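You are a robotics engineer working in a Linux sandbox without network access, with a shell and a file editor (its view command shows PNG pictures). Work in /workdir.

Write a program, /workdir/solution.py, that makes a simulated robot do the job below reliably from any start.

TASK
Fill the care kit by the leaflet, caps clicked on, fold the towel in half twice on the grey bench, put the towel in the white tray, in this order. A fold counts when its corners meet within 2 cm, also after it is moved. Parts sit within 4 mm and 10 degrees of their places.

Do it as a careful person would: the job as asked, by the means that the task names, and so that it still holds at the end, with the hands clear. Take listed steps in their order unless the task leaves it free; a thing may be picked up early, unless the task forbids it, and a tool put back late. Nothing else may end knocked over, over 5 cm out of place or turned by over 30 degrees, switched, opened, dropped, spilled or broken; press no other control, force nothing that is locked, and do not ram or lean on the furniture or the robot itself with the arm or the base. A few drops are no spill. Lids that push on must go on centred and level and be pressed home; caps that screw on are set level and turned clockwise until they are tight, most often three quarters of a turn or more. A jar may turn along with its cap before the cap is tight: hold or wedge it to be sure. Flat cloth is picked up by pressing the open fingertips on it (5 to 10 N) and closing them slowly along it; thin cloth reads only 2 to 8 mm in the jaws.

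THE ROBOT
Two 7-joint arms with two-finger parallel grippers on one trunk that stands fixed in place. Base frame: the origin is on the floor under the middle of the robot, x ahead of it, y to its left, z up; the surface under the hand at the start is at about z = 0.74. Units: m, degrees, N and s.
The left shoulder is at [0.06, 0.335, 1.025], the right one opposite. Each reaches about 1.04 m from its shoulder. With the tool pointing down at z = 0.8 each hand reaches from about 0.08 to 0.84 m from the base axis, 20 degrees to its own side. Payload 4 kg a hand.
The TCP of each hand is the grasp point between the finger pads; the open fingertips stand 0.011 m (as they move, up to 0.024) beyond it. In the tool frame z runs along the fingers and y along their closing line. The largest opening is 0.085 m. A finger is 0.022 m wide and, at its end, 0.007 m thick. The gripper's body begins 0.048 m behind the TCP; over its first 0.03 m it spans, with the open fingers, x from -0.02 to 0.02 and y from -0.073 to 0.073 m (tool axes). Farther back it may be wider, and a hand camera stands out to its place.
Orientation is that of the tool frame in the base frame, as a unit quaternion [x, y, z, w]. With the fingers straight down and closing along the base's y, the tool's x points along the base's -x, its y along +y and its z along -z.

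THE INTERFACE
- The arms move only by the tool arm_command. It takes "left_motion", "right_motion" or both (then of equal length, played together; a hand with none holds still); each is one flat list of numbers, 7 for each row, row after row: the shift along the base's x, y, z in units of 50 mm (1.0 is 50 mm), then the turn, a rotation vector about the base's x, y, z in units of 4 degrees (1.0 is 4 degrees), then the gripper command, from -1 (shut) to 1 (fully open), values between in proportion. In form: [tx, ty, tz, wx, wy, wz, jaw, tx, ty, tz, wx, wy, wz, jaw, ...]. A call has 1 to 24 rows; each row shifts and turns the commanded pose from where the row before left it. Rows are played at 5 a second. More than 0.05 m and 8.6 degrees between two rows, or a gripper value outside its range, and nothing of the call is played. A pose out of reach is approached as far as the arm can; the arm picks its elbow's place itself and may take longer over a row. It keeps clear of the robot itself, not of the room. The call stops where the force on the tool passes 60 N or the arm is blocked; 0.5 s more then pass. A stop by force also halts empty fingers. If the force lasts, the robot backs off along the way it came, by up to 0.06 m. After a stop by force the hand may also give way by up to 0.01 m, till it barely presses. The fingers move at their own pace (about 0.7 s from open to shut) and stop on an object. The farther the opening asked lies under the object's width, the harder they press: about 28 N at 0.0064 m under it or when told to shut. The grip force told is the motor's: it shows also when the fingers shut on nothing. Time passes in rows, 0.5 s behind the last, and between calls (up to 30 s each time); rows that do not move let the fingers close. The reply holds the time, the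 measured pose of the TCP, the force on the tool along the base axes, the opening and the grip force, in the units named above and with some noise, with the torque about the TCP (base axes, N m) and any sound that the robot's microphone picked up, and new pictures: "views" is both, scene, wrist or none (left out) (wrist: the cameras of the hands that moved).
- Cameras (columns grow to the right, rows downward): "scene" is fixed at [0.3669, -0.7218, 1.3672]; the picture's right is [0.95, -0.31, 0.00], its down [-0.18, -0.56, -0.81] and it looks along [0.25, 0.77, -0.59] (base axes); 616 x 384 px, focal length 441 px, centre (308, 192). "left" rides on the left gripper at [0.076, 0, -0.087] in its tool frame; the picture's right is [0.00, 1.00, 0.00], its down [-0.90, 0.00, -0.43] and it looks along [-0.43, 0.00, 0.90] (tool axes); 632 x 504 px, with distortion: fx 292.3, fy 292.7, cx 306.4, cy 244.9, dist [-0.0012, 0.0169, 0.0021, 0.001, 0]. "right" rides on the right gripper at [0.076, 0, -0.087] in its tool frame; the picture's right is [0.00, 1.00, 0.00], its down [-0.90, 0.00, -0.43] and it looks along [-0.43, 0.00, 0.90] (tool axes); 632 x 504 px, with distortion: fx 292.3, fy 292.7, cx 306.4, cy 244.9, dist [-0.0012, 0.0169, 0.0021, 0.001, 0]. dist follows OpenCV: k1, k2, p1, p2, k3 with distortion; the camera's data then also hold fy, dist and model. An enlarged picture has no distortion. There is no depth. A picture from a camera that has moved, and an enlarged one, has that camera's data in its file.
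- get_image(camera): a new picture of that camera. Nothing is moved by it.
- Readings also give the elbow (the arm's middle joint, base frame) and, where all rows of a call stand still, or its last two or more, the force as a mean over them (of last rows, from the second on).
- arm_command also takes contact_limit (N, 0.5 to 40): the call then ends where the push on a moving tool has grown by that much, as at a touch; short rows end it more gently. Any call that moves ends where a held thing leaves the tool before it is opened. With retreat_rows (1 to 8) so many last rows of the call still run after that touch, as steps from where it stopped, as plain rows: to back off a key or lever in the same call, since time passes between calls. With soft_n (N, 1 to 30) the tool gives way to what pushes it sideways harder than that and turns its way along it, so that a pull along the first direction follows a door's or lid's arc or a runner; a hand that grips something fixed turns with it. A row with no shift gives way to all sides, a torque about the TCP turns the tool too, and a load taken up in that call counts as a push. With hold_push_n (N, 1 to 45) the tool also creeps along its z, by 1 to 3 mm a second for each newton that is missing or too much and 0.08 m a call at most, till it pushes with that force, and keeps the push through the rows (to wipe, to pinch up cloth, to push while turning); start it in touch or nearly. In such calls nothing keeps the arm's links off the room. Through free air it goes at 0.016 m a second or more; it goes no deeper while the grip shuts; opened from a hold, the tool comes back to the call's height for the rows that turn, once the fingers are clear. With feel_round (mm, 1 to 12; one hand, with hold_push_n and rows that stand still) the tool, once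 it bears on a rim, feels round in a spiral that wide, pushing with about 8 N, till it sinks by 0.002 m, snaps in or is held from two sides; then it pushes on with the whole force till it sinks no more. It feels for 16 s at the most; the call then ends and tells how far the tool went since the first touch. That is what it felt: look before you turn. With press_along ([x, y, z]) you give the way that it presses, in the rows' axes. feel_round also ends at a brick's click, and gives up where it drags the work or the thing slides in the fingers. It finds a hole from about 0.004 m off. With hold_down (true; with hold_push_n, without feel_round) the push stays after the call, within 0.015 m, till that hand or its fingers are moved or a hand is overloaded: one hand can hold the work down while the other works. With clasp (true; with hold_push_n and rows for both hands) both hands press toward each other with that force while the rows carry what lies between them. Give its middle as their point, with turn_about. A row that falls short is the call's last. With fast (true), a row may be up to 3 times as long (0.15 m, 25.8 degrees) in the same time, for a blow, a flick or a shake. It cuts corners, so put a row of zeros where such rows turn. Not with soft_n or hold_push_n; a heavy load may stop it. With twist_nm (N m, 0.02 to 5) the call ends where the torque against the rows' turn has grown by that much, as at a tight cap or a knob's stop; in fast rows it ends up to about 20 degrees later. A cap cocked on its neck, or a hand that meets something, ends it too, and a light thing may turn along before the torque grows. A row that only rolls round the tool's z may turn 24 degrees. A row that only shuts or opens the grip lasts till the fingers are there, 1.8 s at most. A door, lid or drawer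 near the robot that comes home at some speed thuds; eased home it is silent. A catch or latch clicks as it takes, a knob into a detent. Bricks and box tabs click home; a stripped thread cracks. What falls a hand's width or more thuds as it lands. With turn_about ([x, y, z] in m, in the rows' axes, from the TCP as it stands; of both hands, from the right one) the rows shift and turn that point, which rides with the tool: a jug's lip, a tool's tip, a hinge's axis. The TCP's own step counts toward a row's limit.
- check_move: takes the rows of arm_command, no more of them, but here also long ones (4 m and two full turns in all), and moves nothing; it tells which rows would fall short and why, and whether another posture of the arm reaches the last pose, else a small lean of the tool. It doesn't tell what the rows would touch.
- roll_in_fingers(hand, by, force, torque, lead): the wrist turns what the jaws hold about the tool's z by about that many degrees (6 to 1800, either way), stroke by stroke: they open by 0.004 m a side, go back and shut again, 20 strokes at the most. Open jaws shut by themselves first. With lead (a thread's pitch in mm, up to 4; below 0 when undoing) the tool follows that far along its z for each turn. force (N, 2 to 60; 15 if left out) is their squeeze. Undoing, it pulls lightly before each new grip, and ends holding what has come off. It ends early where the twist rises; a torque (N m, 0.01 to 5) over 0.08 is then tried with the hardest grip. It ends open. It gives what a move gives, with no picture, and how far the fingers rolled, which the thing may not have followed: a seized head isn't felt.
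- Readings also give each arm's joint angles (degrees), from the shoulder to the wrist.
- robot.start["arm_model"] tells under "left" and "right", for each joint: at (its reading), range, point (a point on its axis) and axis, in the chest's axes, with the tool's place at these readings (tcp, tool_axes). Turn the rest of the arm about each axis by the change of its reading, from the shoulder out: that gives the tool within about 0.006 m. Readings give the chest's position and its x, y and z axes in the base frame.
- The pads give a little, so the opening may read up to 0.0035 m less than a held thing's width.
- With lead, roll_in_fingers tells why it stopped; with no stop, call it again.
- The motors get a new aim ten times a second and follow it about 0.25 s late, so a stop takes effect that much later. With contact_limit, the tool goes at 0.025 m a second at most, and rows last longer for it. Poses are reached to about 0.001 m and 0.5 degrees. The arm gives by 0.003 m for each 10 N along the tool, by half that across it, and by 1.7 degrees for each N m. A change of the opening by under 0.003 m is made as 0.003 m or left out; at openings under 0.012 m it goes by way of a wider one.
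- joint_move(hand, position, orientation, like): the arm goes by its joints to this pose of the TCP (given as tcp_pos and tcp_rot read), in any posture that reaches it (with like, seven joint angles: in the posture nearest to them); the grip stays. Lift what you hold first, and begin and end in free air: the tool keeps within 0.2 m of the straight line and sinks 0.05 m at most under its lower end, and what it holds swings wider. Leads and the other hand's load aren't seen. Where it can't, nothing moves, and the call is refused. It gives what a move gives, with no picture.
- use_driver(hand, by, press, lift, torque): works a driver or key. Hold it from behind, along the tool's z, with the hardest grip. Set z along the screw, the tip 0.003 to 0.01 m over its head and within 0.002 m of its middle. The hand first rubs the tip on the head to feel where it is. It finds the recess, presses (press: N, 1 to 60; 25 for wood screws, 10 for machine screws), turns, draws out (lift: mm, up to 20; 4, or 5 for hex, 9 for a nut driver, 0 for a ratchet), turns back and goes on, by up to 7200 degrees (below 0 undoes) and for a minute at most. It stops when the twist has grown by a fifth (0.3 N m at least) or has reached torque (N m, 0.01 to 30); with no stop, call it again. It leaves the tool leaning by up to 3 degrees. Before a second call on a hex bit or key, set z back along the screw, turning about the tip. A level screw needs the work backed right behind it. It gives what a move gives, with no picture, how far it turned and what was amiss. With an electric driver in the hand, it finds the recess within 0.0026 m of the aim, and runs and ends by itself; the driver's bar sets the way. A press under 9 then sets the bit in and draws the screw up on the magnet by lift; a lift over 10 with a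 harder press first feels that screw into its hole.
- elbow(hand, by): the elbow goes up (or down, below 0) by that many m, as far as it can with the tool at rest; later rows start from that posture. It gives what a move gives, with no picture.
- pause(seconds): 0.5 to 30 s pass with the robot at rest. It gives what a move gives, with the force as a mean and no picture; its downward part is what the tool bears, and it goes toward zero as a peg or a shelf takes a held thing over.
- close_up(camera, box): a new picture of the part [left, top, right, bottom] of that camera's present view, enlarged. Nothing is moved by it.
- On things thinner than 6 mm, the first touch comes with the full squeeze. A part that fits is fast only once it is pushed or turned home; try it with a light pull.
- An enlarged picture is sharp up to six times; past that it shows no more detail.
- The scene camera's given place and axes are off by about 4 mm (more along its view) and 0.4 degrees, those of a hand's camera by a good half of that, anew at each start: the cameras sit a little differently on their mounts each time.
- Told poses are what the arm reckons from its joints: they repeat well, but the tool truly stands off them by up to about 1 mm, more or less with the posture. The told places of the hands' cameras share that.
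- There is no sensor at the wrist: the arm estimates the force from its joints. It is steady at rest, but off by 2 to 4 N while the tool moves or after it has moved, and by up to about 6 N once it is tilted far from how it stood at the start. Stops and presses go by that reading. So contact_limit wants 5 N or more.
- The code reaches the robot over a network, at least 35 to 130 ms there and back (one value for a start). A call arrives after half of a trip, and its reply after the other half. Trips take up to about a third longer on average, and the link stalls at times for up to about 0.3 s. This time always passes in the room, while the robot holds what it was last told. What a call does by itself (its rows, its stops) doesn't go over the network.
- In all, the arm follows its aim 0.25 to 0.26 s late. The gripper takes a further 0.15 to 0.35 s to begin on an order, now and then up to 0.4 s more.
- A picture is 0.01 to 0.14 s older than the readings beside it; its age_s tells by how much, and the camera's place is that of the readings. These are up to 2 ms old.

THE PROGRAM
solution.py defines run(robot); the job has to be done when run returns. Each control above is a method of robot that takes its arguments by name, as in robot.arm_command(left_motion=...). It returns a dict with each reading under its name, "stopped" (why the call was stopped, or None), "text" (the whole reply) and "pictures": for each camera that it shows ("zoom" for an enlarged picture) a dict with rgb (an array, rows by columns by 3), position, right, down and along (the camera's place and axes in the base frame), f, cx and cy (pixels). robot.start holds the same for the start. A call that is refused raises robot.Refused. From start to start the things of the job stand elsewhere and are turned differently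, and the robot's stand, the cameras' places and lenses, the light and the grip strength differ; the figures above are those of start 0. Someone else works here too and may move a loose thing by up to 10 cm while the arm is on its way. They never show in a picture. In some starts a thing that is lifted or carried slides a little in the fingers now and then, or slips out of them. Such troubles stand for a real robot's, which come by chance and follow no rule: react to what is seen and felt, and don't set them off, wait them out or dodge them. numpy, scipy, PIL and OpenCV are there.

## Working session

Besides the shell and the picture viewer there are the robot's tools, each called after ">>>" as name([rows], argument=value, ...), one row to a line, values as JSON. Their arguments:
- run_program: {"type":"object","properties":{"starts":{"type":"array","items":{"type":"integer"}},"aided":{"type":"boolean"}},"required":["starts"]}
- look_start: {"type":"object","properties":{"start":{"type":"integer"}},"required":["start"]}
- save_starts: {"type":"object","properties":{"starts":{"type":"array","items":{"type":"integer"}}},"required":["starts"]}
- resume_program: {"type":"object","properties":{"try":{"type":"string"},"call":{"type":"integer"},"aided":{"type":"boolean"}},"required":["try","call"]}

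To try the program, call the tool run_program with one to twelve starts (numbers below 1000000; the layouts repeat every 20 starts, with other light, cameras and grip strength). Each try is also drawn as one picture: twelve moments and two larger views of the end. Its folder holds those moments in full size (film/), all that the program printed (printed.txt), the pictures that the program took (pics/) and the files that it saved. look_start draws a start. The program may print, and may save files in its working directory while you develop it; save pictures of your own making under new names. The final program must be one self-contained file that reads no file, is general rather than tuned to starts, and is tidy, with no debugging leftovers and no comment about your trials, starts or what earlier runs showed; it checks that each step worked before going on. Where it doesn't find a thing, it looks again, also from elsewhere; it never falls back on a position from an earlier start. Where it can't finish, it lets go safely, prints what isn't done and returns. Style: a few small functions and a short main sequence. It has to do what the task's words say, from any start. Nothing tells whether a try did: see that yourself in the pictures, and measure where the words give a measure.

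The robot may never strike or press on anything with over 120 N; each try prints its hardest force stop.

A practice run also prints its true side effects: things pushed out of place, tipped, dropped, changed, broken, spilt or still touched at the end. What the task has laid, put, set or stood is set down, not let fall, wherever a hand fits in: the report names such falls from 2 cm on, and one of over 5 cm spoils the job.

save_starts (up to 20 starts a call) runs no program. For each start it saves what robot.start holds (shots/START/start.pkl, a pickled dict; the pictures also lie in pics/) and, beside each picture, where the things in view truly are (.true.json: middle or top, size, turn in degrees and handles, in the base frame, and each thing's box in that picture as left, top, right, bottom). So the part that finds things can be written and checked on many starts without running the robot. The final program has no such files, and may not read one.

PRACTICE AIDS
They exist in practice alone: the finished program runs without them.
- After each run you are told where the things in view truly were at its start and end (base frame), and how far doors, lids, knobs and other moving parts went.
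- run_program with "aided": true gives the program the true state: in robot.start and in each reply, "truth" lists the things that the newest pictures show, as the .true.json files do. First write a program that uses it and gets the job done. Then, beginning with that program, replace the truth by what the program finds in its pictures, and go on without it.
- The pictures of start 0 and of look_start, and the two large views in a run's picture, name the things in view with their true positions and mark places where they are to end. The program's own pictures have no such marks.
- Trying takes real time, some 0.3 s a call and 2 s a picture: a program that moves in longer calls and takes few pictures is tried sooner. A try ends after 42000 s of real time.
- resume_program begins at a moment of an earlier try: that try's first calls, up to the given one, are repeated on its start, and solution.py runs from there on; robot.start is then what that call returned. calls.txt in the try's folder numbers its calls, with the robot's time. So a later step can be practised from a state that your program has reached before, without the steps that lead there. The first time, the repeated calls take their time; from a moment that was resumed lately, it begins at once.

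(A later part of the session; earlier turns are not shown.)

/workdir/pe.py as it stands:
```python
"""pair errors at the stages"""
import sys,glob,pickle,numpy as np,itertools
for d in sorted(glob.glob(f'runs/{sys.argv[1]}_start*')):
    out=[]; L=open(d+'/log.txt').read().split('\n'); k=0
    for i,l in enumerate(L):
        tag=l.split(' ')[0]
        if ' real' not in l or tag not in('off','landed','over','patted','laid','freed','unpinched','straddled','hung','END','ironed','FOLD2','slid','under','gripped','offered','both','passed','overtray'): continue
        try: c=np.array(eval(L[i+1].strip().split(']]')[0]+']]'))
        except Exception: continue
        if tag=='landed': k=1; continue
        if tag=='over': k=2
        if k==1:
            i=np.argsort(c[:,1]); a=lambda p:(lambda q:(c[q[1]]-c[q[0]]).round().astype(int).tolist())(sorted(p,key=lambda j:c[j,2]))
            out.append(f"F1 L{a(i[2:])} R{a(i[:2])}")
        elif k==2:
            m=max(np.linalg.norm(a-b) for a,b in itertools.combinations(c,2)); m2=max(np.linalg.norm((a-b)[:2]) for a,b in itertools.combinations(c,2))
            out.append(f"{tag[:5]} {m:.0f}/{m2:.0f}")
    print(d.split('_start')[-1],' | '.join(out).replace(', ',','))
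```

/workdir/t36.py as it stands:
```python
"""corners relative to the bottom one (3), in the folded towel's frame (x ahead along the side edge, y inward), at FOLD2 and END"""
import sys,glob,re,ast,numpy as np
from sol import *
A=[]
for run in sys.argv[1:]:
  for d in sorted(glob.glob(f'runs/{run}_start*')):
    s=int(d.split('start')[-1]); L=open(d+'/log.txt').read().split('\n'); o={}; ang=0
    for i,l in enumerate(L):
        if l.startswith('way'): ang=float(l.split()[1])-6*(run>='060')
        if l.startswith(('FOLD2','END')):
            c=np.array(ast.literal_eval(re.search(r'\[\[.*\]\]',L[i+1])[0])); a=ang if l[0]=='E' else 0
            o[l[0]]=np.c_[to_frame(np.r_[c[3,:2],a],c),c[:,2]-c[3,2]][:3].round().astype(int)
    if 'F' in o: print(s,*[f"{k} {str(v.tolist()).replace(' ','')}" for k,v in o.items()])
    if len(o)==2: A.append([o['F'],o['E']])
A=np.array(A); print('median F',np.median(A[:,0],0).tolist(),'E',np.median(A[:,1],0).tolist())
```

>>> run_program(starts=[280,281,282,284,285,288,289,291,292,293,294,295], aided=true)

```text
start 280: the program ran to its end; ended at 580 s after 274 calls; force stops 0; side effects: none; picture: runs/062_start280/film.png
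truly, at the start (base frame, m): white tray middle [0.571, -0.221, 0.751], turned 165.0 degrees; lens mist bottle middle [0.512, -0.21, 0.781], turned 165.0 degrees; black dust blower middle [0.622, -0.237, 0.79], turned 165.0 degrees; anti-fog dropper middle [0.643, -0.18, 0.774], turned 165.0 degrees; seal grease pot middle [0.585, -0.165, 0.761], turned 165.0 degrees; purple lens brush middle [0.527, -0.15, 0.773], turned 165.0 degrees; yellow swab tube middle [0.563, -0.223, 0.775], turned 165.0 degrees; blue mist cap middle [0.664, -0.128, 0.756], turned 165.0 degrees; green dropper cap middle [0.534, -0.094, 0.754], turned 165.0 degrees; orange grease lid middle [0.618, -0.116, 0.749], turned 165.0 degrees; purple brush cap middle [0.573, -0.104, 0.757], turned 165.0 degrees; towel middle [0.605, 0.154, 0.766], its own corners [[0.695, 0.095, 0.742], [0.683, 0.203, 0.741], [0.529, 0.182, 0.741], [0.552, 0.093, 0.741]], 29% lying open; grey bench top [0.748, -0.236, 0.74], turned 90.0 degrees; white tray top [0.585, -0.168, 0.744], turned 165.0 degrees
truly, at the end (base frame, m): white tray middle [0.571, -0.221, 0.751], turned 165.0 degrees; lens mist bottle middle [0.601, -0.356, 0.783], turned 165.0 degrees; black dust blower middle [0.54, -0.341, 0.792], turned 166.0 degrees; anti-fog dropper middle [0.477, -0.324, 0.776], turned 167.0 degrees; seal grease pot middle [0.616, -0.306, 0.763], turned 166.0 degrees; purple lens brush middle [0.554, -0.287, 0.775], turned 170.0 degrees; yellow swab tube middle [0.491, -0.272, 0.777], turned 165.0 degrees; blue mist cap middle [0.601, -0.356, 0.812], turned 166.0 degrees; green dropper cap middle [0.477, -0.324, 0.8], turned 170.0 degrees; orange grease lid middle [0.616, -0.306, 0.78], turned 167.0 degrees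; purple brush cap middle [0.554, -0.287, 0.795], turned 165.0 degrees; towel middle [0.588, -0.169, 0.753], its own corners [[0.527, -0.081, 0.753], [0.543, -0.081, 0.753], [0.538, -0.092, 0.752], [0.544, -0.083, 0.745]], 25% lying open; grey bench top [0.748, -0.236, 0.74], turned 90.0 degrees; white tray top [0.585, -0.168, 0.744], turned 165.0 degrees; care kit leaflet middle [0.873, -0.117, 0.873], turned -89.0 degrees

start 281: the program ran to its end; ended at 321 s after 129 calls; force stops 0; side effects: none; picture: runs/062_start281/film.png
truly, at the start (base frame, m): white tray middle [0.536, -0.372, 0.751], turned 1.0 degrees; lens mist bottle middle [0.596, -0.367, 0.781], turned 1.0 degrees; black dust blower middle [0.482, -0.37, 0.79], turned 1.0 degrees; anti-fog dropper middle [0.477, -0.431, 0.774], turned 1.0 degrees; seal grease pot middle [0.537, -0.43, 0.761], turned 1.0 degrees; purple lens brush middle [0.597, -0.429, 0.773], turned 1.0 degrees; yellow swab tube middle [0.543, -0.368, 0.775], turned 1.0 degrees; blue mist cap middle [0.471, -0.487, 0.756], turned 0.0 degrees; green dropper cap middle [0.605, -0.485, 0.754], turned 0.0 degrees; orange grease lid middle [0.518, -0.486, 0.749], turned 0.0 degrees; purple brush cap middle [0.565, -0.486, 0.757], turned 0.0 degrees; towel middle [0.494, 0.056, 0.768], its own corners [[0.596, 0.022, 0.742], [0.56, 0.118, 0.741], [0.413, 0.06, 0.742], [0.461, -0.016, 0.741]], 29% lying open; grey bench top [0.648, -0.286, 0.74], turned 90.0 degrees; white tray top [0.536, -0.427, 0.744], turned 1.0 degrees; care kit leaflet middle [0.771, -0.203, 0.873], turned -91.0 degrees
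truly, at the end (base frame, m): white tray middle [0.535, -0.373, 0.751], turned 0.0 degrees; lens mist bottle middle [0.47, -0.25, 0.783], turned 1.0 degrees; black dust blower middle [0.535, -0.249, 0.792], turned 11.0 degrees; anti-fog dropper middle [0.598, -0.247, 0.776], turned 0.0 degrees; seal grease pot middle [0.471, -0.302, 0.763], turned 1.0 degrees; purple lens brush middle [0.536, -0.304, 0.775], turned 6.0 degrees; yellow swab tube middle [0.598, -0.302, 0.777], turned 1.0 degrees; blue mist cap middle [0.471, -0.487, 0.756], turned 1.0 degrees; green dropper cap middle [0.605, -0.486, 0.754], turned 1.0 degrees; orange grease lid middle [0.518, -0.487, 0.749], turned 0.0 degrees; purple brush cap middle [0.536, -0.304, 0.795], turned 1.0 degrees; towel middle [0.494, 0.056, 0.768], its own corners [[0.596, 0.022, 0.742], [0.56, 0.118, 0.741], [0.413, 0.06, 0.742], [0.461, -0.016, 0.741]], 29% lying open; grey bench top [0.648, -0.286, 0.74], turned 90.0 degrees; white tray top [0.536, -0.428, 0.744], turned 0.0 degrees; care kit leaflet middle [0.771, -0.203, 0.873], turned -91.0 degrees

start 282: the program ran to its end; ended at 594 s after 277 calls; force stops 0; side effects: none; picture: runs/062_start282/film.png
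truly, at the start (base frame, m): white tray middle [0.555, -0.325, 0.751], turned 172.0 degrees; lens mist bottle middle [0.495, -0.321, 0.781], turned 172.0 degrees; black dust blower middle [0.608, -0.335, 0.79], turned 172.0 degrees; anti-fog dropper middle [0.622, -0.276, 0.774], turned 172.0 degrees; seal grease pot middle [0.563, -0.268, 0.761], turned 172.0 degrees; purple lens brush middle [0.503, -0.26, 0.773], turned 172.0 degrees; yellow swab tube middle [0.547, -0.328, 0.775], turned 172.0 degrees; blue mist cap middle [0.635, -0.221, 0.756], turned 172.0 degrees; green dropper cap middle [0.503, -0.203, 0.754], turned 172.0 degrees; orange grease lid middle [0.589, -0.215, 0.749], turned 172.0 degrees; purple brush cap middle [0.542, -0.209, 0.757], turned 172.0 degrees; towel middle [0.534, 0.06, 0.769], its own corners [[0.62, -0.006, 0.744], [0.615, 0.103, 0.741], [0.46, 0.092, 0.742], [0.479, 0.002, 0.741]], 28% lying open; grey bench top [0.698, -0.336, 0.74], turned 90.0 degrees; white tray top [0.562, -0.271, 0.744], turned 172.0 degrees; care kit leaflet middle [0.823, -0.236, 0.873], turned -90.0 degrees
truly, at the end (base frame, m): white tray middle [0.555, -0.326, 0.751], turned 172.0 degrees; lens mist bottle middle [0.601, -0.458, 0.783], turned 173.0 degrees; black dust blower middle [0.537, -0.449, 0.792], turned 173.0 degrees; anti-fog dropper middle [0.475, -0.441, 0.776], turned 173.0 degrees; seal grease pot middle [0.609, -0.405, 0.763], turned 175.0 degrees; purple lens brush middle [0.546, -0.393, 0.775], turned 172.0 degrees; yellow swab tube middle [0.481, -0.387, 0.777], turned 172.0 degrees; blue mist cap middle [0.601, -0.458, 0.812], turned 171.0 degrees; green dropper cap middle [0.475, -0.441, 0.8], turned 180.0 degrees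; orange grease lid middle [0.609, -0.405, 0.78], turned 171.0 degrees; purple brush cap middle [0.546, -0.393, 0.795], turned 173.0 degrees; towel middle [0.568, -0.272, 0.754], its own corners [[0.506, -0.191, 0.75], [0.504, -0.197, 0.753], [0.506, -0.203, 0.754], [0.509, -0.197, 0.745]], 25% lying open; grey bench top [0.698, -0.336, 0.74], turned 90.0 degrees; white tray top [0.562, -0.271, 0.744], turned 172.0 degrees; care kit leaflet middle [0.823, -0.236, 0.873], turned -90.0 degrees

start 284: the program ran to its end; ended at 280 s after 123 calls; force stops 0; side effects: none; picture: runs/062_start284/film.png
truly, at the start (base frame, m): white tray middle [0.471, -0.333, 0.751], turned -21.0 degrees; lens mist bottle middle [0.529, -0.351, 0.781], turned -21.0 degrees; black dust blower middle [0.421, -0.312, 0.79], turned -21.0 degrees; anti-fog dropper middle [0.394, -0.365, 0.774], turned -21.0 degrees; seal grease pot middle [0.45, -0.387, 0.761], turned -21.0 degrees; purple lens brush middle [0.506, -0.409, 0.773], turned -21.0 degrees; yellow swab tube middle [0.479, -0.332, 0.775], turned -21.0 degrees; blue mist cap middle [0.369, -0.415, 0.756], turned -21.0 degrees; green dropper cap middle [0.494, -0.464, 0.754], turned -21.0 degrees; orange grease lid middle [0.412, -0.432, 0.749], turned -21.0 degrees; purple brush cap middle [0.456, -0.449, 0.757], turned -21.0 degrees; towel middle [0.496, 0.055, 0.766], its own corners [[0.594, 0.018, 0.742], [0.575, 0.106, 0.741], [0.416, 0.062, 0.742], [0.464, -0.017, 0.741]], 29% lying open; grey bench top [0.698, -0.286, 0.74], turned 90.0 degrees; white tray top [0.451, -0.384, 0.744], turned -21.0 degrees
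truly, at the end (base frame, m): white tray middle [0.471, -0.333, 0.751], turned -21.0 degrees; lens mist bottle middle [0.457, -0.193, 0.783], turned -22.0 degrees; black dust blower middle [0.516, -0.216, 0.792], turned -21.0 degrees; anti-fog dropper middle [0.576, -0.24, 0.776], turned -21.0 degrees; seal grease pot middle [0.437, -0.244, 0.763], turned -22.0 degrees; purple lens brush middle [0.496, -0.268, 0.775], turned -25.0 degrees; yellow swab tube middle [0.557, -0.291, 0.777], turned -22.0 degrees; blue mist cap middle [0.457, -0.193, 0.812], turned -20.0 degrees; green dropper cap middle [0.576, -0.24, 0.8], turned -11.0 degrees; orange grease lid middle [0.437, -0.244, 0.78], turned -17.0 degrees; purple brush cap middle [0.496, -0.268, 0.795], turned -21.0 degrees; towel middle [0.496, 0.055, 0.766], its own corners [[0.594, 0.018, 0.742], [0.575, 0.106, 0.741], [0.416, 0.062, 0.742], [0.464, -0.017, 0.741]], 29% lying open; grey bench top [0.698, -0.286, 0.74], turned 90.0 degrees; white tray top [0.452, -0.384, 0.744], turned -21.0 degrees; care kit leaflet middle [0.824, -0.148, 0.873], turned -85.0 degrees

start 285: the program ran to its end; ended at 596 s after 279 calls; force stops 0; side effects: none; picture: runs/062_start285/film.png
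truly, at the start (base frame, m): white tray middle [0.418, -0.405, 0.751], turned 83.0 degrees; lens mist bottle middle [0.421, -0.345, 0.781], turned 83.0 degrees; black dust blower middle [0.41, -0.458, 0.79], turned 83.0 degrees; anti-fog dropper middle [0.469, -0.471, 0.774], turned 83.0 degrees; seal grease pot middle [0.476, -0.411, 0.761], turned 83.0 degrees; purple lens brush middle [0.483, -0.352, 0.773], turned 83.0 degrees; yellow swab tube middle [0.415, -0.397, 0.775], turned 83.0 degrees; blue mist cap middle [0.524, -0.483, 0.756], turned 83.0 degrees; green dropper cap middle [0.539, -0.35, 0.754], turned 83.0 degrees; orange grease lid middle [0.529, -0.437, 0.749], turned 83.0 degrees; purple brush cap middle [0.535, -0.39, 0.757], turned 83.0 degrees; towel middle [0.478, 0.033, 0.767], its own corners [[0.577, -0.004, 0.742], [0.542, 0.095, 0.741], [0.397, 0.036, 0.742], [0.442, -0.039, 0.741]], 28% lying open; grey bench top [0.598, -0.336, 0.74], turned 90.0 degrees; white tray top [0.473, -0.411, 0.744], turned 83.0 degrees; care kit leaflet middle [0.724, -0.221, 0.873], turned -96.0 degrees
truly, at the end (base frame, m): white tray middle [0.418, -0.405, 0.751], turned 83.0 degrees; lens mist bottle middle [0.287, -0.454, 0.783], turned 83.0 degrees; black dust blower middle [0.296, -0.391, 0.792], turned 83.0 degrees; anti-fog dropper middle [0.302, -0.326, 0.776], turned 84.0 degrees; seal grease pot middle [0.34, -0.459, 0.763], turned 85.0 degrees; purple lens brush middle [0.35, -0.396, 0.775], turned 85.0 degrees; yellow swab tube middle [0.356, -0.333, 0.777], turned 83.0 degrees; blue mist cap middle [0.287, -0.454, 0.812], turned 84.0 degrees; green dropper cap middle [0.302, -0.326, 0.8], turned 86.0 degrees; orange grease lid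 middle [0.34, -0.459, 0.78], turned 87.0 degrees; purple brush cap middle [0.35, -0.396, 0.795], turned 85.0 degrees; towel middle [0.478, -0.413, 0.752], its own corners [[0.391, -0.467, 0.749], [0.393, -0.459, 0.755], [0.394, -0.461, 0.756], [0.394, -0.465, 0.745]], 26% lying open; grey bench top [0.598, -0.336, 0.74], turned 90.0 degrees; white tray top [0.473, -0.411, 0.744], turned 83.0 degrees; care kit leaflet middle [0.724, -0.221, 0.873], turned -96.0 degrees

start 288: the program ran to its end; ended at 657 s after 292 calls; force stops 0; side effects: none; picture: runs/062_start288/film.png
truly, at the start (base frame, m): white tray middle [0.346, -0.428, 0.751], turned -10.0 degrees; lens mist bottle middle [0.406, -0.434, 0.781], turned -10.0 degrees; black dust blower middle [0.293, -0.417, 0.79], turned -10.0 degrees; anti-fog dropper middle [0.277, -0.475, 0.774], turned -10.0 degrees; seal grease pot middle [0.336, -0.485, 0.761], turned -10.0 degrees; purple lens brush middle [0.395, -0.495, 0.773], turned -10.0 degrees; yellow swab tube middle [0.353, -0.425, 0.775], turned -10.0 degrees; blue mist cap middle [0.261, -0.529, 0.756], turned -10.0 degrees; green dropper cap middle [0.393, -0.552, 0.754], turned -10.0 degrees; orange grease lid middle [0.307, -0.537, 0.749], turned -10.0 degrees; purple brush cap middle [0.354, -0.545, 0.757], turned -10.0 degrees; towel middle [0.402, 0.022, 0.769], its own corners [[0.505, -0.006, 0.744], [0.477, 0.084, 0.741], [0.321, 0.02, 0.742], [0.375, -0.054, 0.741]], 29% lying open; grey bench top [0.598, -0.336, 0.74], turned 90.0 degrees; white tray top [0.336, -0.482, 0.744], turned -10.0 degrees; care kit leaflet middle [0.722, -0.206, 0.873], turned -85.0 degrees
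truly, at the end (base frame, m): white tray middle [0.346, -0.428, 0.751], turned -10.0 degrees; lens mist bottle middle [0.305, -0.295, 0.783], turned -11.0 degrees; black dust blower middle [0.368, -0.307, 0.792], turned -10.0 degrees; anti-fog dropper middle [0.43, -0.318, 0.776], turned -10.0 degrees; seal grease pot middle [0.294, -0.348, 0.763], turned -10.0 degrees; purple lens brush middle [0.359, -0.361, 0.775], turned -10.0 degrees; yellow swab tube middle [0.42, -0.371, 0.777], turned -10.0 degrees; blue mist cap middle [0.305, -0.295, 0.812], turned -10.0 degrees; green dropper cap middle [0.43, -0.318, 0.8], turned -10.0 degrees; orange grease lid middle [0.294, -0.348, 0.78], turned -11.0 degrees; purple brush cap middle [0.359, -0.361, 0.795], turned -10.0 degrees; towel middle [0.335, -0.482, 0.753], its own corners [[0.253, -0.542, 0.75], [0.26, -0.545, 0.749], [0.261, -0.537, 0.751], [0.258, -0.541, 0.745]], 24% lying open; grey bench top [0.598, -0.336, 0.74], turned 90.0 degrees; white tray top [0.336, -0.482, 0.744], turned -10.0 degrees

start 289: the program ran to its end; ended at 591 s after 280 calls; force stops 0; side effects: none; picture: runs/062_start289/film.png
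truly, at the start (base frame, m): white tray middle [0.533, -0.183, 0.751], turned -176.0 degrees; lens mist bottle middle [0.473, -0.191, 0.781], turned -176.0 degrees; black dust blower middle [0.587, -0.182, 0.79], turned -176.0 degrees; anti-fog dropper middle [0.589, -0.121, 0.774], turned -176.0 degrees; seal grease pot middle [0.529, -0.125, 0.761], turned -176.0 degrees; purple lens brush middle [0.469, -0.129, 0.773], turned -176.0 degrees; yellow swab tube middle [0.526, -0.187, 0.775], turned -176.0 degrees; blue mist cap middle [0.592, -0.065, 0.756], turned -176.0 degrees; green dropper cap middle [0.458, -0.073, 0.754], turned -176.0 degrees; orange grease lid middle [0.545, -0.068, 0.749], turned -176.0 degrees; purple brush cap middle [0.498, -0.071, 0.757], turned -176.0 degrees; towel middle [0.571, 0.153, 0.77], its own corners [[0.656, 0.087, 0.745], [0.645, 0.192, 0.741], [0.493, 0.175, 0.742], [0.519, 0.091, 0.741]], 28% lying open; grey bench top [0.748, -0.236, 0.74], turned 90.0 degrees; white tray top [0.53, -0.128, 0.744], turned -176.0 degrees; care kit leaflet middle [0.868, -0.1, 0.873], turned -90.0 degrees
truly, at the end (base frame, m): white tray middle [0.533, -0.183, 0.751], turned -176.0 degrees; lens mist bottle middle [0.606, -0.303, 0.783], turned -171.0 degrees; black dust blower middle [0.541, -0.306, 0.792], turned -176.0 degrees; anti-fog dropper middle [0.477, -0.311, 0.776], turned -176.0 degrees; seal grease pot middle [0.602, -0.249, 0.763], turned -176.0 degrees; purple lens brush middle [0.538, -0.252, 0.775], turned -175.0 degrees; yellow swab tube middle [0.474, -0.258, 0.777], turned -176.0 degrees; blue mist cap middle [0.606, -0.303, 0.812], turned -177.0 degrees; green dropper cap middle [0.477, -0.311, 0.8],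 turned -169.0 degrees; orange grease lid middle [0.602, -0.249, 0.78], turned -177.0 degrees; purple brush cap middle [0.538, -0.252, 0.795], turned -177.0 degrees; towel middle [0.532, -0.126, 0.751], its own corners [[0.454, -0.061, 0.75], [0.458, -0.059, 0.758], [0.461, -0.06, 0.758], [0.46, -0.062, 0.745]], 26% lying open; grey bench top [0.748, -0.236, 0.74], turned 90.0 degrees; white tray top [0.53, -0.128, 0.744], turned -176.0 degrees; care kit leaflet middle [0.868, -0.1, 0.873], turned -90.0 degrees

start 291: the program ran to its end; ended at 606 s after 282 calls; force stops 0; side effects: none; picture: runs/062_start291/film.png
truly, at the start (base frame, m): white tray middle [0.417, -0.382, 0.751], turned 165.0 degrees; lens mist bottle middle [0.358, -0.371, 0.781], turned 165.0 degrees; black dust blower middle [0.469, -0.398, 0.79], turned 165.0 degrees; anti-fog dropper middle [0.49, -0.342, 0.774], turned 165.0 degrees; seal grease pot middle [0.432, -0.326, 0.761], turned 165.0 degrees; purple lens brush middle [0.374, -0.311, 0.773], turned 165.0 degrees; yellow swab tube middle [0.409, -0.384, 0.775], turned 165.0 degrees; blue mist cap middle [0.51, -0.289, 0.756], turned 165.0 degrees; green dropper cap middle [0.381, -0.255, 0.754], turned 165.0 degrees; orange grease lid middle [0.465, -0.277, 0.749], turned 165.0 degrees; purple brush cap middle [0.42, -0.265, 0.757], turned 165.0 degrees; towel middle [0.366, 0.024, 0.766], its own corners [[0.445, -0.044, 0.741], [0.458, 0.054, 0.741], [0.29, 0.058, 0.741], [0.308, -0.03, 0.741]], 28% lying open; grey bench top [0.598, -0.386, 0.74], turned 90.0 degrees; white tray top [0.431, -0.329, 0.744], turned 165.0 degrees; care kit leaflet middle [0.726, -0.322, 0.873], turned -86.0 degrees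; teal t-shirt middle [0.608, -0.906, 0.772], its own corners (two of the hem, then the upper outer ends) [[0.593, -0.82, 0.742], [0.612, -0.897, 0.741], [0.509, -0.954, 0.741], [0.682, -0.849, 0.741]], the middle of its top edge [0.58, -0.996, 0.742], 21% lying open
truly, at the end (base frame, m): white tray middle [0.417, -0.382, 0.751], turned 165.0 degrees; lens mist bottle middle [0.447, -0.519, 0.783], turned 164.0 degrees; black dust blower middle [0.386, -0.502, 0.792], turned 165.0 degrees; anti-fog dropper middle [0.325, -0.486, 0.776], turned 165.0 degrees; seal grease pot middle [0.461, -0.467, 0.763], turned 165.0 degrees; purple lens brush middle [0.4, -0.448, 0.775], turned 167.0 degrees; yellow swab tube middle [0.337, -0.434, 0.777], turned 165.0 degrees; blue mist cap middle [0.447, -0.519, 0.812], turned 165.0 degrees; green dropper cap middle [0.325, -0.486, 0.8], turned 165.0 degrees; orange grease lid middle [0.461, -0.467, 0.78], turned 163.0 degrees; purple brush cap middle [0.4, -0.448, 0.795], turned 165.0 degrees; towel middle [0.43, -0.329, 0.756], its own corners [[0.518, -0.284, 0.746], [0.517, -0.283, 0.748], [0.521, -0.286, 0.749], [0.515, -0.287, 0.745]], 25% lying open; grey bench top [0.598, -0.386, 0.74], turned 90.0 degrees; white tray top [0.432, -0.329, 0.744], turned 165.0 degrees; care kit leaflet middle [0.726, -0.322, 0.873], turned -86.0 degrees

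start 292: the program ran to its end; ended at 908 s after 405 calls; force stops 0; side effects: none; picture: runs/062_start292/film.png
truly, at the start (base frame, m): white tray middle [0.419, -0.351, 0.751], turned -99.0 degrees; lens mist bottle middle [0.414, -0.411, 0.781], turned -99.0 degrees; black dust blower middle [0.43, -0.298, 0.79], turned -99.0 degrees; anti-fog dropper middle [0.371, -0.282, 0.774], turned -99.0 degrees; seal grease pot middle [0.362, -0.342, 0.761], turned -99.0 degrees; purple lens brush middle [0.352, -0.401, 0.773], turned -99.0 degrees; yellow swab tube middle [0.422, -0.358, 0.775], turned -99.0 degrees; blue mist cap middle [0.317, -0.268, 0.756], turned -99.0 degrees; green dropper cap middle [0.296, -0.4, 0.754], turned -99.0 degrees; orange grease lid middle [0.31, -0.314, 0.749], turned -99.0 degrees; purple brush cap middle [0.302, -0.361, 0.757], turned -99.0 degrees; towel middle [0.463, 0.112, 0.769], its own corners [[0.533, 0.032, 0.743], [0.544, 0.137, 0.741], [0.391, 0.149, 0.742], [0.4, 0.061, 0.741]], 28% lying open; grey bench top [0.598, -0.336, 0.74], turned 90.0 degrees; white tray top [0.365, -0.342, 0.744], turned -99.0 degrees; care kit leaflet middle [0.721, -0.206, 0.873], turned -85.0 degrees
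truly, at the end (base frame, m): white tray middle [0.418, -0.351, 0.751], turned -99.0 degrees; lens mist bottle middle [0.551, -0.308, 0.783], turned -100.0 degrees; black dust blower middle [0.54, -0.369, 0.792], turned -99.0 degrees; anti-fog dropper middle [0.531, -0.433, 0.776], turned -99.0 degrees; seal grease pot middle [0.498, -0.298, 0.763], turned -97.0 degrees; purple lens brush middle [0.486, -0.362, 0.775], turned -98.0 degrees; yellow swab tube middle [0.478, -0.425, 0.777], turned -99.0 degrees; blue mist cap middle [0.551, -0.308, 0.812], turned -98.0 degrees; green dropper cap middle [0.531, -0.433, 0.8], turned -99.0 degrees; orange grease lid middle [0.498, -0.298, 0.78], turned -98.0 degrees; purple brush cap middle [0.486, -0.362, 0.795], turned -98.0 degrees; towel middle [0.359, -0.34, 0.753], its own corners [[0.273, -0.402, 0.745], [0.281, -0.389, 0.758], [0.275, -0.382, 0.748], [0.277, -0.388, 0.747]], 26% lying open; grey bench top [0.598, -0.336, 0.74], turned 90.0 degrees; white tray top [0.364, -0.342, 0.744], turned -99.0 degrees; care kit leaflet middle [0.721, -0.206, 0.873], turned -85.0 degrees

start 293: the program ran to its end; ended at 594 s after 282 calls; force stops 0; side effects: none; picture: runs/062_start293/film.png
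truly, at the start (base frame, m): white tray middle [0.503, -0.4, 0.751], turned -90.0 degrees; lens mist bottle middle [0.507, -0.46, 0.781], turned -90.0 degrees; black dust blower middle [0.505, -0.346, 0.79], turned -90.0 degrees; anti-fog dropper middle [0.445, -0.34, 0.774], turned -90.0 degrees; seal grease pot middle [0.445, -0.4, 0.761], turned -90.0 degrees; purple lens brush middle [0.445, -0.46, 0.773], turned -90.0 degrees; yellow swab tube middle [0.507, -0.407, 0.775], turned -90.0 degrees; blue mist cap middle [0.389, -0.334, 0.756], turned -90.0 degrees; green dropper cap middle [0.389, -0.468, 0.754], turned -90.0 degrees; orange grease lid middle [0.389, -0.381, 0.749], turned -90.0 degrees; purple brush cap middle [0.389, -0.428, 0.757], turned -90.0 degrees; towel middle [0.531, 0.025, 0.768], its own corners [[0.625, -0.023, 0.744], [0.596, 0.074, 0.741], [0.448, 0.035, 0.741], [0.487, -0.046, 0.741]], 29% lying open; grey bench top [0.698, -0.336, 0.74], turned 90.0 degrees; white tray top [0.448, -0.4, 0.744], turned -90.0 degrees
truly, at the end (base frame, m): white tray middle [0.503, -0.4, 0.751], turned -90.0 degrees; lens mist bottle middle [0.628, -0.335, 0.783], turned -90.0 degrees; black dust blower middle [0.626, -0.401, 0.792], turned -90.0 degrees; anti-fog dropper middle [0.627, -0.465, 0.776], turned -89.0 degrees; seal grease pot middle [0.574, -0.335, 0.763], turned -92.0 degrees; purple lens brush middle [0.572, -0.401, 0.775], turned -90.0 degrees; yellow swab tube middle [0.574, -0.463, 0.777], turned -90.0 degrees; blue mist cap middle [0.628, -0.335, 0.812], turned -90.0 degrees; green dropper cap middle [0.627, -0.465, 0.8], turned -96.0 degrees; orange grease lid middle [0.574, -0.335, 0.78], turned -91.0 degrees; purple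 brush cap middle [0.572, -0.401, 0.795], turned -90.0 degrees; towel middle [0.45, -0.408, 0.751], its own corners [[0.365, -0.465, 0.745], [0.375, -0.469, 0.756], [0.369, -0.46, 0.753], [0.372, -0.465, 0.745]], 26% lying open; grey bench top [0.698, -0.336, 0.74], turned 90.0 degrees; white tray top [0.448, -0.4, 0.744], turned -90.0 degrees

start 294: the program ran to its end; ended at 731 s after 334 calls; force stops 0; side effects: none; picture: runs/062_start294/film.png
truly, at the start (base frame, m): white tray middle [0.515, -0.288, 0.751], turned 178.0 degrees; lens mist bottle middle [0.455, -0.29, 0.781], turned 178.0 degrees; black dust blower middle [0.569, -0.291, 0.79], turned 178.0 degrees; anti-fog dropper middle [0.577, -0.232, 0.774], turned 178.0 degrees; seal grease pot middle [0.517, -0.23, 0.761], turned 178.0 degrees; purple lens brush middle [0.457, -0.228, 0.773], turned 178.0 degrees; yellow swab tube middle [0.508, -0.292, 0.775], turned 178.0 degrees; blue mist cap middle [0.584, -0.176, 0.756], turned 178.0 degrees; green dropper cap middle [0.45, -0.172, 0.754], turned 178.0 degrees; orange grease lid middle [0.537, -0.174, 0.749], turned 178.0 degrees; purple brush cap middle [0.49, -0.173, 0.757], turned 178.0 degrees; towel middle [0.496, 0.072, 0.771], its own corners [[0.602, 0.046, 0.741], [0.551, 0.141, 0.741], [0.421, 0.068, 0.742], [0.473, 0.018, 0.741]], 29% lying open; grey bench top [0.698, -0.286, 0.74], turned 90.0 degrees; white tray top [0.517, -0.233, 0.744], turned 178.0 degrees; care kit leaflet middle [0.827, -0.171, 0.873], turned -87.0 degrees
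truly, at the end (base frame, m): white tray middle [0.515, -0.288, 0.751], turned 178.0 degrees; lens mist bottle middle [0.577, -0.414, 0.783], turned 178.0 degrees; black dust blower middle [0.512, -0.411, 0.792], turned 179.0 degrees; anti-fog dropper middle [0.448, -0.41, 0.776], turned 179.0 degrees; seal grease pot middle [0.578, -0.359, 0.763], turned 179.0 degrees; purple lens brush middle [0.515, -0.357, 0.775], turned -173.0 degrees; yellow swab tube middle [0.45, -0.356, 0.777], turned 179.0 degrees; blue mist cap middle [0.577, -0.414, 0.812], turned 178.0 degrees; green dropper cap middle [0.448, -0.41, 0.8], turned 178.0 degrees; orange grease lid middle [0.578, -0.359, 0.78], turned 178.0 degrees; purple brush cap middle [0.515, -0.357, 0.795], turned 178.0 degrees; towel middle [0.514, -0.233, 0.756], its own corners [[0.588, -0.169, 0.745], [0.583, -0.169, 0.762], [0.59, -0.167, 0.746], [0.571, -0.167, 0.746]], 25% lying open; grey bench top [0.698, -0.286, 0.74], turned 90.0 degrees; white tray top [0.517, -0.233, 0.744], turned 178.0 degrees; care kit leaflet middle [0.827, -0.171, 0.873], turned -87.0 degrees

start 295: the program ran to its end; ended at 428 s after 188 calls; force stops 0; side effects: none; picture: runs/062_start295/film.png
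truly, at the start (base frame, m): white tray middle [0.511, -0.341, 0.751], turned -175.0 degrees; lens mist bottle middle [0.452, -0.35, 0.781], turned -175.0 degrees; black dust blower middle [0.565, -0.338, 0.79], turned -175.0 degrees; anti-fog dropper middle [0.566, -0.278, 0.774], turned -175.0 degrees; seal grease pot middle [0.506, -0.283, 0.761], turned -175.0 degrees; purple lens brush middle [0.447, -0.288, 0.773], turned -175.0 degrees; yellow swab tube middle [0.504, -0.345, 0.775], turned -175.0 degrees; blue mist cap middle [0.568, -0.222, 0.756], turned -175.0 degrees; green dropper cap middle [0.434, -0.233, 0.754], turned -175.0 degrees; orange grease lid middle [0.521, -0.226, 0.749], turned -175.0 degrees; purple brush cap middle [0.474, -0.229, 0.757], turned -175.0 degrees; towel middle [0.483, 0.056, 0.769], its own corners [[0.567, -0.013, 0.741], [0.558, 0.096, 0.741], [0.41, 0.082, 0.742], [0.431, 0.009, 0.741]], 29% lying open; grey bench top [0.648, -0.336, 0.74], turned 90.0 degrees; white tray top [0.507, -0.286, 0.744], turned -175.0 degrees; care kit leaflet middle [0.773, -0.239, 0.873], turned -85.0 degrees
truly, at the end (base frame, m): white tray middle [0.514, -0.341, 0.751], turned -175.0 degrees; lens mist bottle middle [0.588, -0.46, 0.783], turned -175.0 degrees; black dust blower middle [0.523, -0.464, 0.792], turned -176.0 degrees; anti-fog dropper middle [0.46, -0.47, 0.776], turned -174.0 degrees; seal grease pot middle [0.583, -0.405, 0.763], turned -175.0 degrees; purple lens brush middle [0.52, -0.409, 0.775], turned -174.0 degrees; yellow swab tube middle [0.455, -0.415, 0.777], turned -175.0 degrees; blue mist cap middle [0.588, -0.46, 0.812], turned -175.0 degrees; green dropper cap middle [0.46, -0.47, 0.8], turned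 -175.0 degrees; orange grease lid middle [0.583, -0.405, 0.78], turned -175.0 degrees; purple brush cap middle [0.52, -0.409, 0.795], turned -175.0 degrees; towel middle [0.484, 0.14, 0.742], its own corners [[0.556, 0.278, 0.754], [0.353, 0.276, 0.754], [0.344, -0.009, 0.742], [0.57, 0.013, 0.752]], 89% lying open; grey bench top [0.648, -0.336, 0.74], turned 90.0 degrees; white tray top [0.509, -0.286, 0.744], turned -175.0 degrees; care kit leaflet middle [0.773, -0.239, 0.873], turned -85.0 degrees
```

```bash
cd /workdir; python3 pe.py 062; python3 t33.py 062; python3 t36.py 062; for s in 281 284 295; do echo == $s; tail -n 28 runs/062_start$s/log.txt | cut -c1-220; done
```

```text
280 F1 L[10,12,2] R[11,-5,5] | F1 L[-10,-11,2] R[11,-5,5] | F1 L[10,13,4] R[11,-5,5] | F1 L[11,12,5] R[11,-5,4] | over 27/15 | off 15/14 | FOLD2 15/14 | slid 27/20 | under 17/16 | gripp 19/18 | offer 21/21 | both 15/12 | passe 16/13 | overt 15/14 | laid 16/13 | off 19/17 | END 19/17
281 
282 F1 L[7,7,2] R[0,-2,6] | F1 L[-5,-4,4] R[0,-3,6] | F1 L[4,7,3] R[0,-3,6] | F1 L[5,7,4] R[0,-3,6] | over 32/13 | off 16/13 | FOLD2 16/13 | slid 27/16 | under 16/12 | gripp 22/11 | offer 27/26 | both 11/9 | passe 10/9 | overt 12/11 | laid 12/11 | off 13/12 | END 13/12
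284 
285 F1 L[1,-8,2] R[3,0,5] | F1 L[-1,-8,6] R[3,-1,5] | F1 L[-1,-10,2] R[3,-1,5] | F1 L[-2,-10,2] R[3,-1,4] | over 26/10 | off 17/10 | FOLD2 17/10 | slid 25/14 | under 17/10 | gripp 19/11 | offer 21/21 | both 12/12 | passe 10/10 | overt 11/11 | laid 20/9 | off 12/8 | END 12/8
288 F1 L[-5,-4,1] R[3,-1,11] | F1 L[-4,-1,6] R[3,0,11] | F1 L[-4,-3,1] R[3,0,11] | F1 L[5,4,0] R[3,0,11] | over 29/16 | off 17/16 | FOLD2 17/16 | slid 20/14 | under 11/10 | gripp 12/10 | offer 21/20 | both 13/13 | passe 14/14 | overt 13/13 | laid 13/9 | off 9/9 | END 9/9
289 F1 L[7,-7,1] R[5,-2,11] | F1 L[5,-6,5] R[6,-3,11] | F1 L[4,-7,3] R[6,-3,11] | F1 L[3,-7,3] R[6,-3,11] | over 29/13 | off 22/14 | FOLD2 22/14 | slid 29/22 | under 18/9 | gripp 20/10 | offer 17/17 | both 14/12 | passe 18/17 | overt 18/18 | laid 18/9 | off 13/7 | END 13/7
291 F1 L[1,-4,4] R[1,2,2] | F1 L[0,-1,7] R[1,2,2] | F1 L[0,-5,2] R[1,2,2] | F1 L[-1,-4,5] R[1,2,2] | over 32/9 | off 13/12 | FOLD2 13/12 | slid 29/20 | under 35/17 | gripp 41/32 | offer 40/34 | both 29/14 | passe 20/17 | overt 10/7 | laid 11/8 | off 7/6 | END 7/6
292 F1 L[-9,-4,14] R[-1,2,1] | F1 L[-19,10,17] R[-2,2,1] | F1 L[-28,0,19] R[-2,2,0] | F1 L[-24,1,24] R[-2,2,0] | over 51/37 | off 35/32 | FOLD2 35/32 | slid 28/19 | under 25/25 | gripp 24/24 | offer 28/19 | both 20/11 | passe 22/12 | overt 23/12 | laid 24/20 | off 20/20 | END 20/20
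293 F1 L[9,-1,2] R[7,-3,6] | F1 L[7,-2,2] R[1,-1,8] | F1 L[7,-2,3] R[1,-1,8] | F1 L[10,-4,3] R[1,-1,8] | over 26/15 | off 24/21 | FOLD2 24/21 | slid 28/16 | under 21/20 | gripp 26/20 | offer 27/27 | both 15/15 | passe 15/15 | overt 14/14 | laid 12/11 | off 15/11 | END 15/11
294 F1 L[-7,-10,10] R[19,-4,2] | F1 L[-11,14,18] R[18,-6,2] | F1 L[-23,0,18] R[18,-6,2] | F1 L[-25,-7,17] R[19,-5,2] | over 54/34 | off 30/25 | FOLD2 30/25 | slid 37/14 | under 25/23 | gripp 33/26 | offer 30/26 | both 22/20 | passe 21/20 | overt 19/13 | laid 22/22 | off 20/19 | END 20/19
295 
280 R: grip -24,1,-24 est 3,1 c3moved -1,-1,0 landed 16,6,27 off 11,-5,5 | L: grip -25,-5,-17 est 2,0 c2moved 0,0,-1 landed 0,-13,17 off -10,-12,-2 span 0.245
      F2 grip [[-61, -6, -9], [-50, -5, -22]] w 2.9  err [[-12, 4], [-1, -1]] over 1,0,16 12,-4,24 off 0,-3,7 12,-8,5 c3 moved 5,44,0
282 R: grip -26,-4,-24 est 4,1 c3moved 0,0,0 landed 16,10,34 off 0,-2,6 | L: grip -27,-7,-24 est 0,0 c2moved 0,0,-1 landed -2,-6,21 off -7,-7,-2 span 0.241
      F2 grip [[-56, -10, -21], [-51, -8, -29]] w 2.4  err [[-1, -1], [-1, -4]] over 5,-5,25 10,-8,29 off 2,-8,11 8,-9,11 c3 moved 4,46,0
285 R: grip -27,0,-23 est 4,0 c3moved 2,-1,0 landed 11,4,26 off 3,0,5 | L: grip -21,2,-23 est 0,-1 c2moved 0,0,-3 landed 8,-11,24 off 1,-8,2 span 0.242
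      F2 grip [[-59, -4, -13], [-57, -9, -22]] w 2.3  err [[-3, -1], [0, -2]] over 4,2,18 7,-7,24 off 4,-3,12 6,-8,14 c3 moved 1,51,0
288 R: grip -29,-3,-23 est 4,0 c3moved 0,0,0 landed 11,4,29 off 3,-1,11 | L: grip -26,-1,-24 est 1,0 c2moved 0,0,-1 landed 1,-8,26 off -5,-4,1 span 0.242
      F2 grip [[-56, -4, -20], [-51, -6, -24]] w 2.5  err [[-2, -1], [1, -1]] over 12,-11,13 14,-8,24 off 11,-11,2 14,-8,5 c3 moved -3,45,0
289 R: grip -26,-2,-23 est 3,-2 c3moved 2,-1,0 landed 10,6,28 off 5,-2,11 | L: grip -17,-13,-20 est 1,0 c2moved 0,0,0 landed 6,-7,16 off 7,-7,1 span 0.242
      F2 grip [[-50, -6, -14], [-53, -11, -20]] w 2.4  err [[-6, 0], [0, -3]] over 11,-3,20 9,-9,26 off 12,-8,15 9,-9,18 c3 moved -1,40,0
291 R: grip -24,0,-24 est 3,0 c3moved 4,-1,0 landed 12,7,27 off 1,2,2 | L: grip -19,1,-26 est 0,-1 c2moved 0,0,0 landed 9,-9,26 off 1,-4,4 span 0.243
      F2 grip [[-57, -1, -20], [-56, -7, -22]] w 2.4  err [[-1, 1], [-2, -1]] over 5,-4,21 7,-4,31 off 6,-9,7 5,-9,8 c3 moved -3,45,0
292 R: grip -29,4,-19 est -5,7 c3moved -28,-12,-77 landed 7,274,10 off 7,288,16 | L: grip -35,5,-18 est -6,-5 c2moved -1,-1,-1 landed 18,289,7 off 17,290,1 span 0.253
      F2 grip [[-61, 15, -32], [-37, -8, -24]] w 2.7  err [[-1, -1], [1, -3]] over 30,15,38 -2,4,0 off 25,-14,12 -2,4,0 c3 moved 2,50,-6
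293 R: grip -21,-1,-22 est 1,-3 c3moved -1,0,0 landed 22,4,29 off 7,-3,6 | L: grip -22,-8,-24 est 3,1 c2moved -1,1,0 landed 13,-1,17 off 9,-1,2 span 0.248
      F2 grip [[-45, -5, -19], [-55, -9, -22]] w 2.5  err [[-2, 1], [-1, 0]] over 13,-3,22 6,-7,24 off 17,-9,12 7,-8,14 c3 moved -11,33,0
294 R: grip -25,3,-23 est 4,0 c3moved -30,-14,-90 landed -19,-2,-27 off -19,4,-2 | L: grip -30,-2,-19 est 2,1 c2moved -43,4,-82 landed -2,9,-28 off 7,10,-10 span 0.248
      F2 grip [[-33, -16, -21], [-58, 2, -20]] w 2.8  err [[-17, 8], [1, 2]] over 10,24,41 -13,0,12 off 3,-3,17 -15,1,1 c3 moved -22,68,-2
280 F [[2,-14,2],[0,-3,7],[12,-8,5]] E [[4,-17,8],[-2,-2,8],[11,-2,7]]
282 F [[-3,-3,7],[2,-8,11],[8,-9,11]] E [[-5,-4,5],[1,-5,8],[7,-1,9]]
285 F [[1,-4,2],[4,-3,12],[6,-8,14]] E [[-2,-3,4],[-2,6,10],[-1,4,11]]
288 F [[0,-2,10],[11,-11,2],[14,-8,5]] E [[-5,-2,5],[3,-3,4],[2,5,6]]
289 F [[2,-6,8],[12,-8,15],[9,-9,18]] E [[-1,-6,5],[-3,-2,13],[-2,1,13]]
291 F [[0,1,2],[6,-9,7],[5,-9,8]] E [[-2,-4,1],[0,-4,3],[-5,-3,4]]
292 F [[2,-19,-1],[25,-14,12],[-2,4,0]] E [[0,-15,-2],[4,0,11],[-3,5,1]]
293 F [[-4,-5,1],[17,-9,12],[7,-8,14]] E [[-7,-1,0],[3,-4,11],[-4,5,8]]
294 F [[-19,9,0],[3,-3,17],[-15,1,1]] E [[-17,0,-1],[-12,0,16],[-19,-3,0]]
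median F [[0.0, -4.0, 2.0], [6.0, -8.0, 12.0], [7.0, -8.0, 8.0]] E [[-2.0, -4.0, 4.0], [0.0, -2.0, 10.0], [-2.0, 1.0, 7.0]]
== 281
  found green cap [0.493, 0.155, 0.016]
  found blue cap [0.47, 0.042, 0.129]
purple cap
  grip [0.0037, 117.2955, 0.0]
  see purple cap 0.07 0.53
survey [0.5346, -0.3731, 0.485] [ 0.4 -0.6 -0.9 -2.5  6.3 -2.7] 0.94
  found orange lid [0.489, 0.043, 0.057]
  found purple cap [0.091, 0.029, 0.026]
  found green cap [0.504, 0.12, 0.02]
  found blue cap [0.457, 0.061, 0.093]
purple cap
  grip [0.0021, 113.4667, 0.0]
  see purple cap 0.32 0.76
  see purple cap 0.17 0.49
survey [0.5345, -0.3729, 0.3731] [ 0.8 -0.8 -1.  -3.4  4.2 -1. ] 0.95
  found orange lid [0.485, 0.079, 0.041]
  found purple cap [0.109, 0.042, 0.03]
  found green cap [0.489, 0.024, 0.124]
  found blue cap [0.444, 0.03, 0.037]
purple cap
  grip [0.0033, 265.6137, 0.0]
  see purple cap 0.15 0.43
survey [0.5347, -0.3732, 0.4224] [ 0.7 -0.9 -0.6 -2.5  4.9 -1.7] 0.94
  found orange lid [0.487, 0.112, 0.067]
  found purple cap [0.095, 0.077, 0.019]
  found green cap [0.494, 0.117, 0.01]
  found blue cap [0.451, 0.23, 0.043]
Not done: fill the kit, fold the towel twice, put the towel in the tray (the purple cap is not in its place).
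== 284
  see green cap 0.57 0.84
  route [0.028, 0.072]
  see green cap 0.43 0.93
  tray [-0.7  0.1  0. ] 0.78
  see dropper 0.56 0.68
  aim [[-0.0, 1.3, -1.4], [0.1, -0.1, 0.0]]
  aimerr [-0.0, 0.4] 2
  above 0.0011
  tray [ 0.2 -0.2 -0. ] 0.77
  see green cap 0.57 0.93
    ['heard: snap'] 219.0
blue cap
  grip [0.0109, 161.11, 0.0]
  see blue cap 0.6 0.95
  see blue cap 0.51 0.98
  route [0.028, 0.086]
  see blue cap 0.48 0.99
  tray [-0.2  0.5 -0. ] 0.72
  see mist bottle 0.49 0.6
  aim [[-0.0, 1.5, -0.4], [0.7, 0.1, 0.0]]
  aimerr [0.3, -0.1] 1
  above 0.0009
  tray [ 0.1 -0.1  0. ] 0.79
  see blue cap 0.65 0.92
    ['heard: snap'] 246.1
KIT done 247.1
bench [0.3006, 0.3777, -0.2181] [-1.8  1.1 -0.7 -0.4  0.2 -0.2] 0.52
Not done: fold the towel twice, put the towel in the tray (the bench's edges were not found).
== 295
option 3.74 [606.0, 139.0] 90 0.257 {'left': 180, 'right': 0} True
   corner [([622.0, 280.0], 107, 0.46)]
   corner [([624.0, -3.0], 102, 0.41)]
pressed    t368.5 real882 stop=None |l [0.604, 0.263, 0.764] F[-0.4, -0.6, 8.9] w44.3 |r [0.607, 0.014, 0.763] F[0.1, -1.2, 5.8] w44.3
      [[416, 310, 9], [564, 274, 16], [584, -11, 2], [397, 21, 10]] 0.76 0.758
shut       t371.5 real904 stop=None |l [0.583, 0.263, 0.766] F[2.6, -1.4, 7.6] w3.7 |r [0.587, 0.015, 0.767] F[1.0, -1.4, 9.5] w3.1
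      [[424, 316, 9], [563, 277, 15], [572, -7, 3], [394, 29, 10]] 0.66 0.771
lifted     t376.6 real943 stop=None |l [0.33, 0.253, 1.066] F[-0.1, 0.0, -0.4] w3.7 |r [0.329, 0.011, 1.064] F[-0.3, -0.2, 0.1] w2.5
      [[291, 305, 129], [304, 266, 292], [318, -12, 292], [319, 36, 84]] 0.13 1.068
span 0.257
drawn      t387.7 real1030 stop=None |l [0.573, 0.266, 0.821] F[-1.0, 1.1, 0.7] w3.7 |r [0.572, 0.009, 0.82] F[-0.8, 0.2, 0.6] w2.5
      [[422, 325, 8], [548, 276, 52], [561, -16, 50], [385, 39, 10]] 0.64 0.825
look area 0.0652 t396.7 real1068 stop=None |l [0.484, 0.058, 1.092] F[-1.1, -1.6, 1.5] w84.9 |r [0.48, -0.261, 1.022] F[-0.1, 0.3, 0.5] w83.1
      [[422, 326, 8], [557, 274, 17], [580, -12, 3], [385, 39, 10]] 0.77 0.76
[([385.0, 38.0], 85, 0.63), ([625.0, -10.0], 85, 0.75), ([618.0, 287.0], 111, 0.33)]
option 3.76 [602.0, 138.0] 91 0.262 {'left': 180, 'right': 0} True
option 2.6 [418.0, 146.0] 83 0.19 {'left': 180, 'right': 180} True
   corner [([378.0, 36.0], 85, 0.68)]
pressed    t404.0 real1079 stop=None |l [0.43, 0.242, 0.763] F[-0.7, 0.0, 10.6] w45.0 |r [0.4, 0.048, 0.763] F[-0.1, -0.5, 5.2] w44.3
      [[422, 326, 8], [557, 274, 17], [580, -12, 3], [385, 39, 10]] 0.77 0.76
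shut       t406.9 real1097 stop=None |l [0.452, 0.24, 0.766] F[-2.2, -1.0, 8.8] w2.8 |r [0.421, 0.047, 0.766] F[-1.9, 1.1, 7.6] w2.8
      [[415, 303, 11], [550, 276, 17], [577, -9, 2], [408, 53, 1]] 0.66 0.759
lifted     t411.7 real1132 stop=None |l [0.33, 0.204, 1.066] F[0.2, -1.9, 0.8] w2.8 |r [0.33, 0.014, 1.066] F[-1.0, -0.5, -1.2] w2.8
      [[288, 265, 314], [344, 258, 60], [307, -9, 51], [315, 20, 303]] 0.13 1.055
span 0.195
drawn      t422.6 real1203 stop=None |l [0.572, 0.212, 0.819] F[1.0, -0.6, 0.9] w2.8 |r [0.572, 0.013, 0.819] F[-1.2, 1.3, 0.4] w2.8
      [[528, 271, 70], [352, 276, 14], [342, -9, 2], [558, 18, 56]] 0.8 0.81
Not done: fold the towel twice, put the towel in the tray (the towel could not be spread out).
```

```bash
cd /workdir; grep -n -A32 -m1 "^purple cap" runs/062_start281/log.txt | cut -c1-200; grep -n "MOVED\|heard" runs/062_start281/log.txt; grep -h "^bench" runs/06[012]_*/log.txt | awk '{print $NF}' | sort | tr '\n' ' '; ls runs/062_start284/pics | tail -16
```

```text
101:purple cap
102-  grip [0.0089, 143.2868, 0.0]
103-  see purple cap 0.64 0.73
104-  see purple cap 0.6 0.84
105-  route [0.028, 0.07]
106-  see purple cap 0.38 0.96
107-  tray [-0.2  0.2 -0.1] 0.81
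108-  see brush 0.32 0.17
109-  aim [[-0.0, 0.5, -0.0], [-0.9, -0.8, 0.0]]
110-  aimerr [-0.8, 0.1] 1
111-    ['heard: snap'] 190.1
112-  above 0.0067
113-  felt
114-  tray [-0.5 -0.5  0.1] 0.86
115-  see purple cap 0.37 0.86
116-survey [0.5344, -0.3731, 360.4348] [ 1.  -0.5 -0.7 -1.6  4.2 -2.6] 0.94
117-  found orange lid [0.486, 0.109, 0.004]
118-  found purple cap [0.084, 0.067, 0.022]
119-  found green cap [0.493, 0.155, 0.016]
120-  found blue cap [0.47, 0.042, 0.129]
121-purple cap
122-  grip [0.0037, 117.2955, 0.0]
123-  see purple cap 0.07 0.53
124-survey [0.5346, -0.3731, 0.485] [ 0.4 -0.6 -0.9 -2.5  6.3 -2.7] 0.94
125-  found orange lid [0.489, 0.043, 0.057]
126-  found purple cap [0.091, 0.029, 0.026]
127-  found green cap [0.504, 0.12, 0.02]
128-  found blue cap [0.457, 0.061, 0.093]
129-purple cap
130-  grip [0.0021, 113.4667, 0.0]
131-  see purple cap 0.32 0.76
132-  see purple cap 0.17 0.49
133-survey [0.5345, -0.3729, 0.3731] [ 0.8 -0.8 -1.  -3.4  4.2 -1. ] 0.95
30:  MOVED black dust blower [0.487, -0.357, 0.793] [0.485, -0.372, 0.79] 9.0 11.0 0 t 58.4 tcp [0.4923, -0.3471, 0.8276]
111:    ['heard: snap'] 190.1
0.52 0.8 0.88 0.9 0.9 0.9 0.91 0.91 0.93 0.94 0.94 0.94 0.95 0.95 0.95 0.95 0.95 0.95 0.95 0.95 0.95 0.95 0.96 0.96 0.96 0.96 0.96 0.96 0.96 0.96 0.96 0.96 142_left.json
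142_left.png
143_left.json
143_left.png
144_left.json
144_left.png
145_left.json
145_left.png
147_left.json
147_left.png
148_left.json
148_left.png
149_left.json
149_left.png
150_left.json
150_left.png
```

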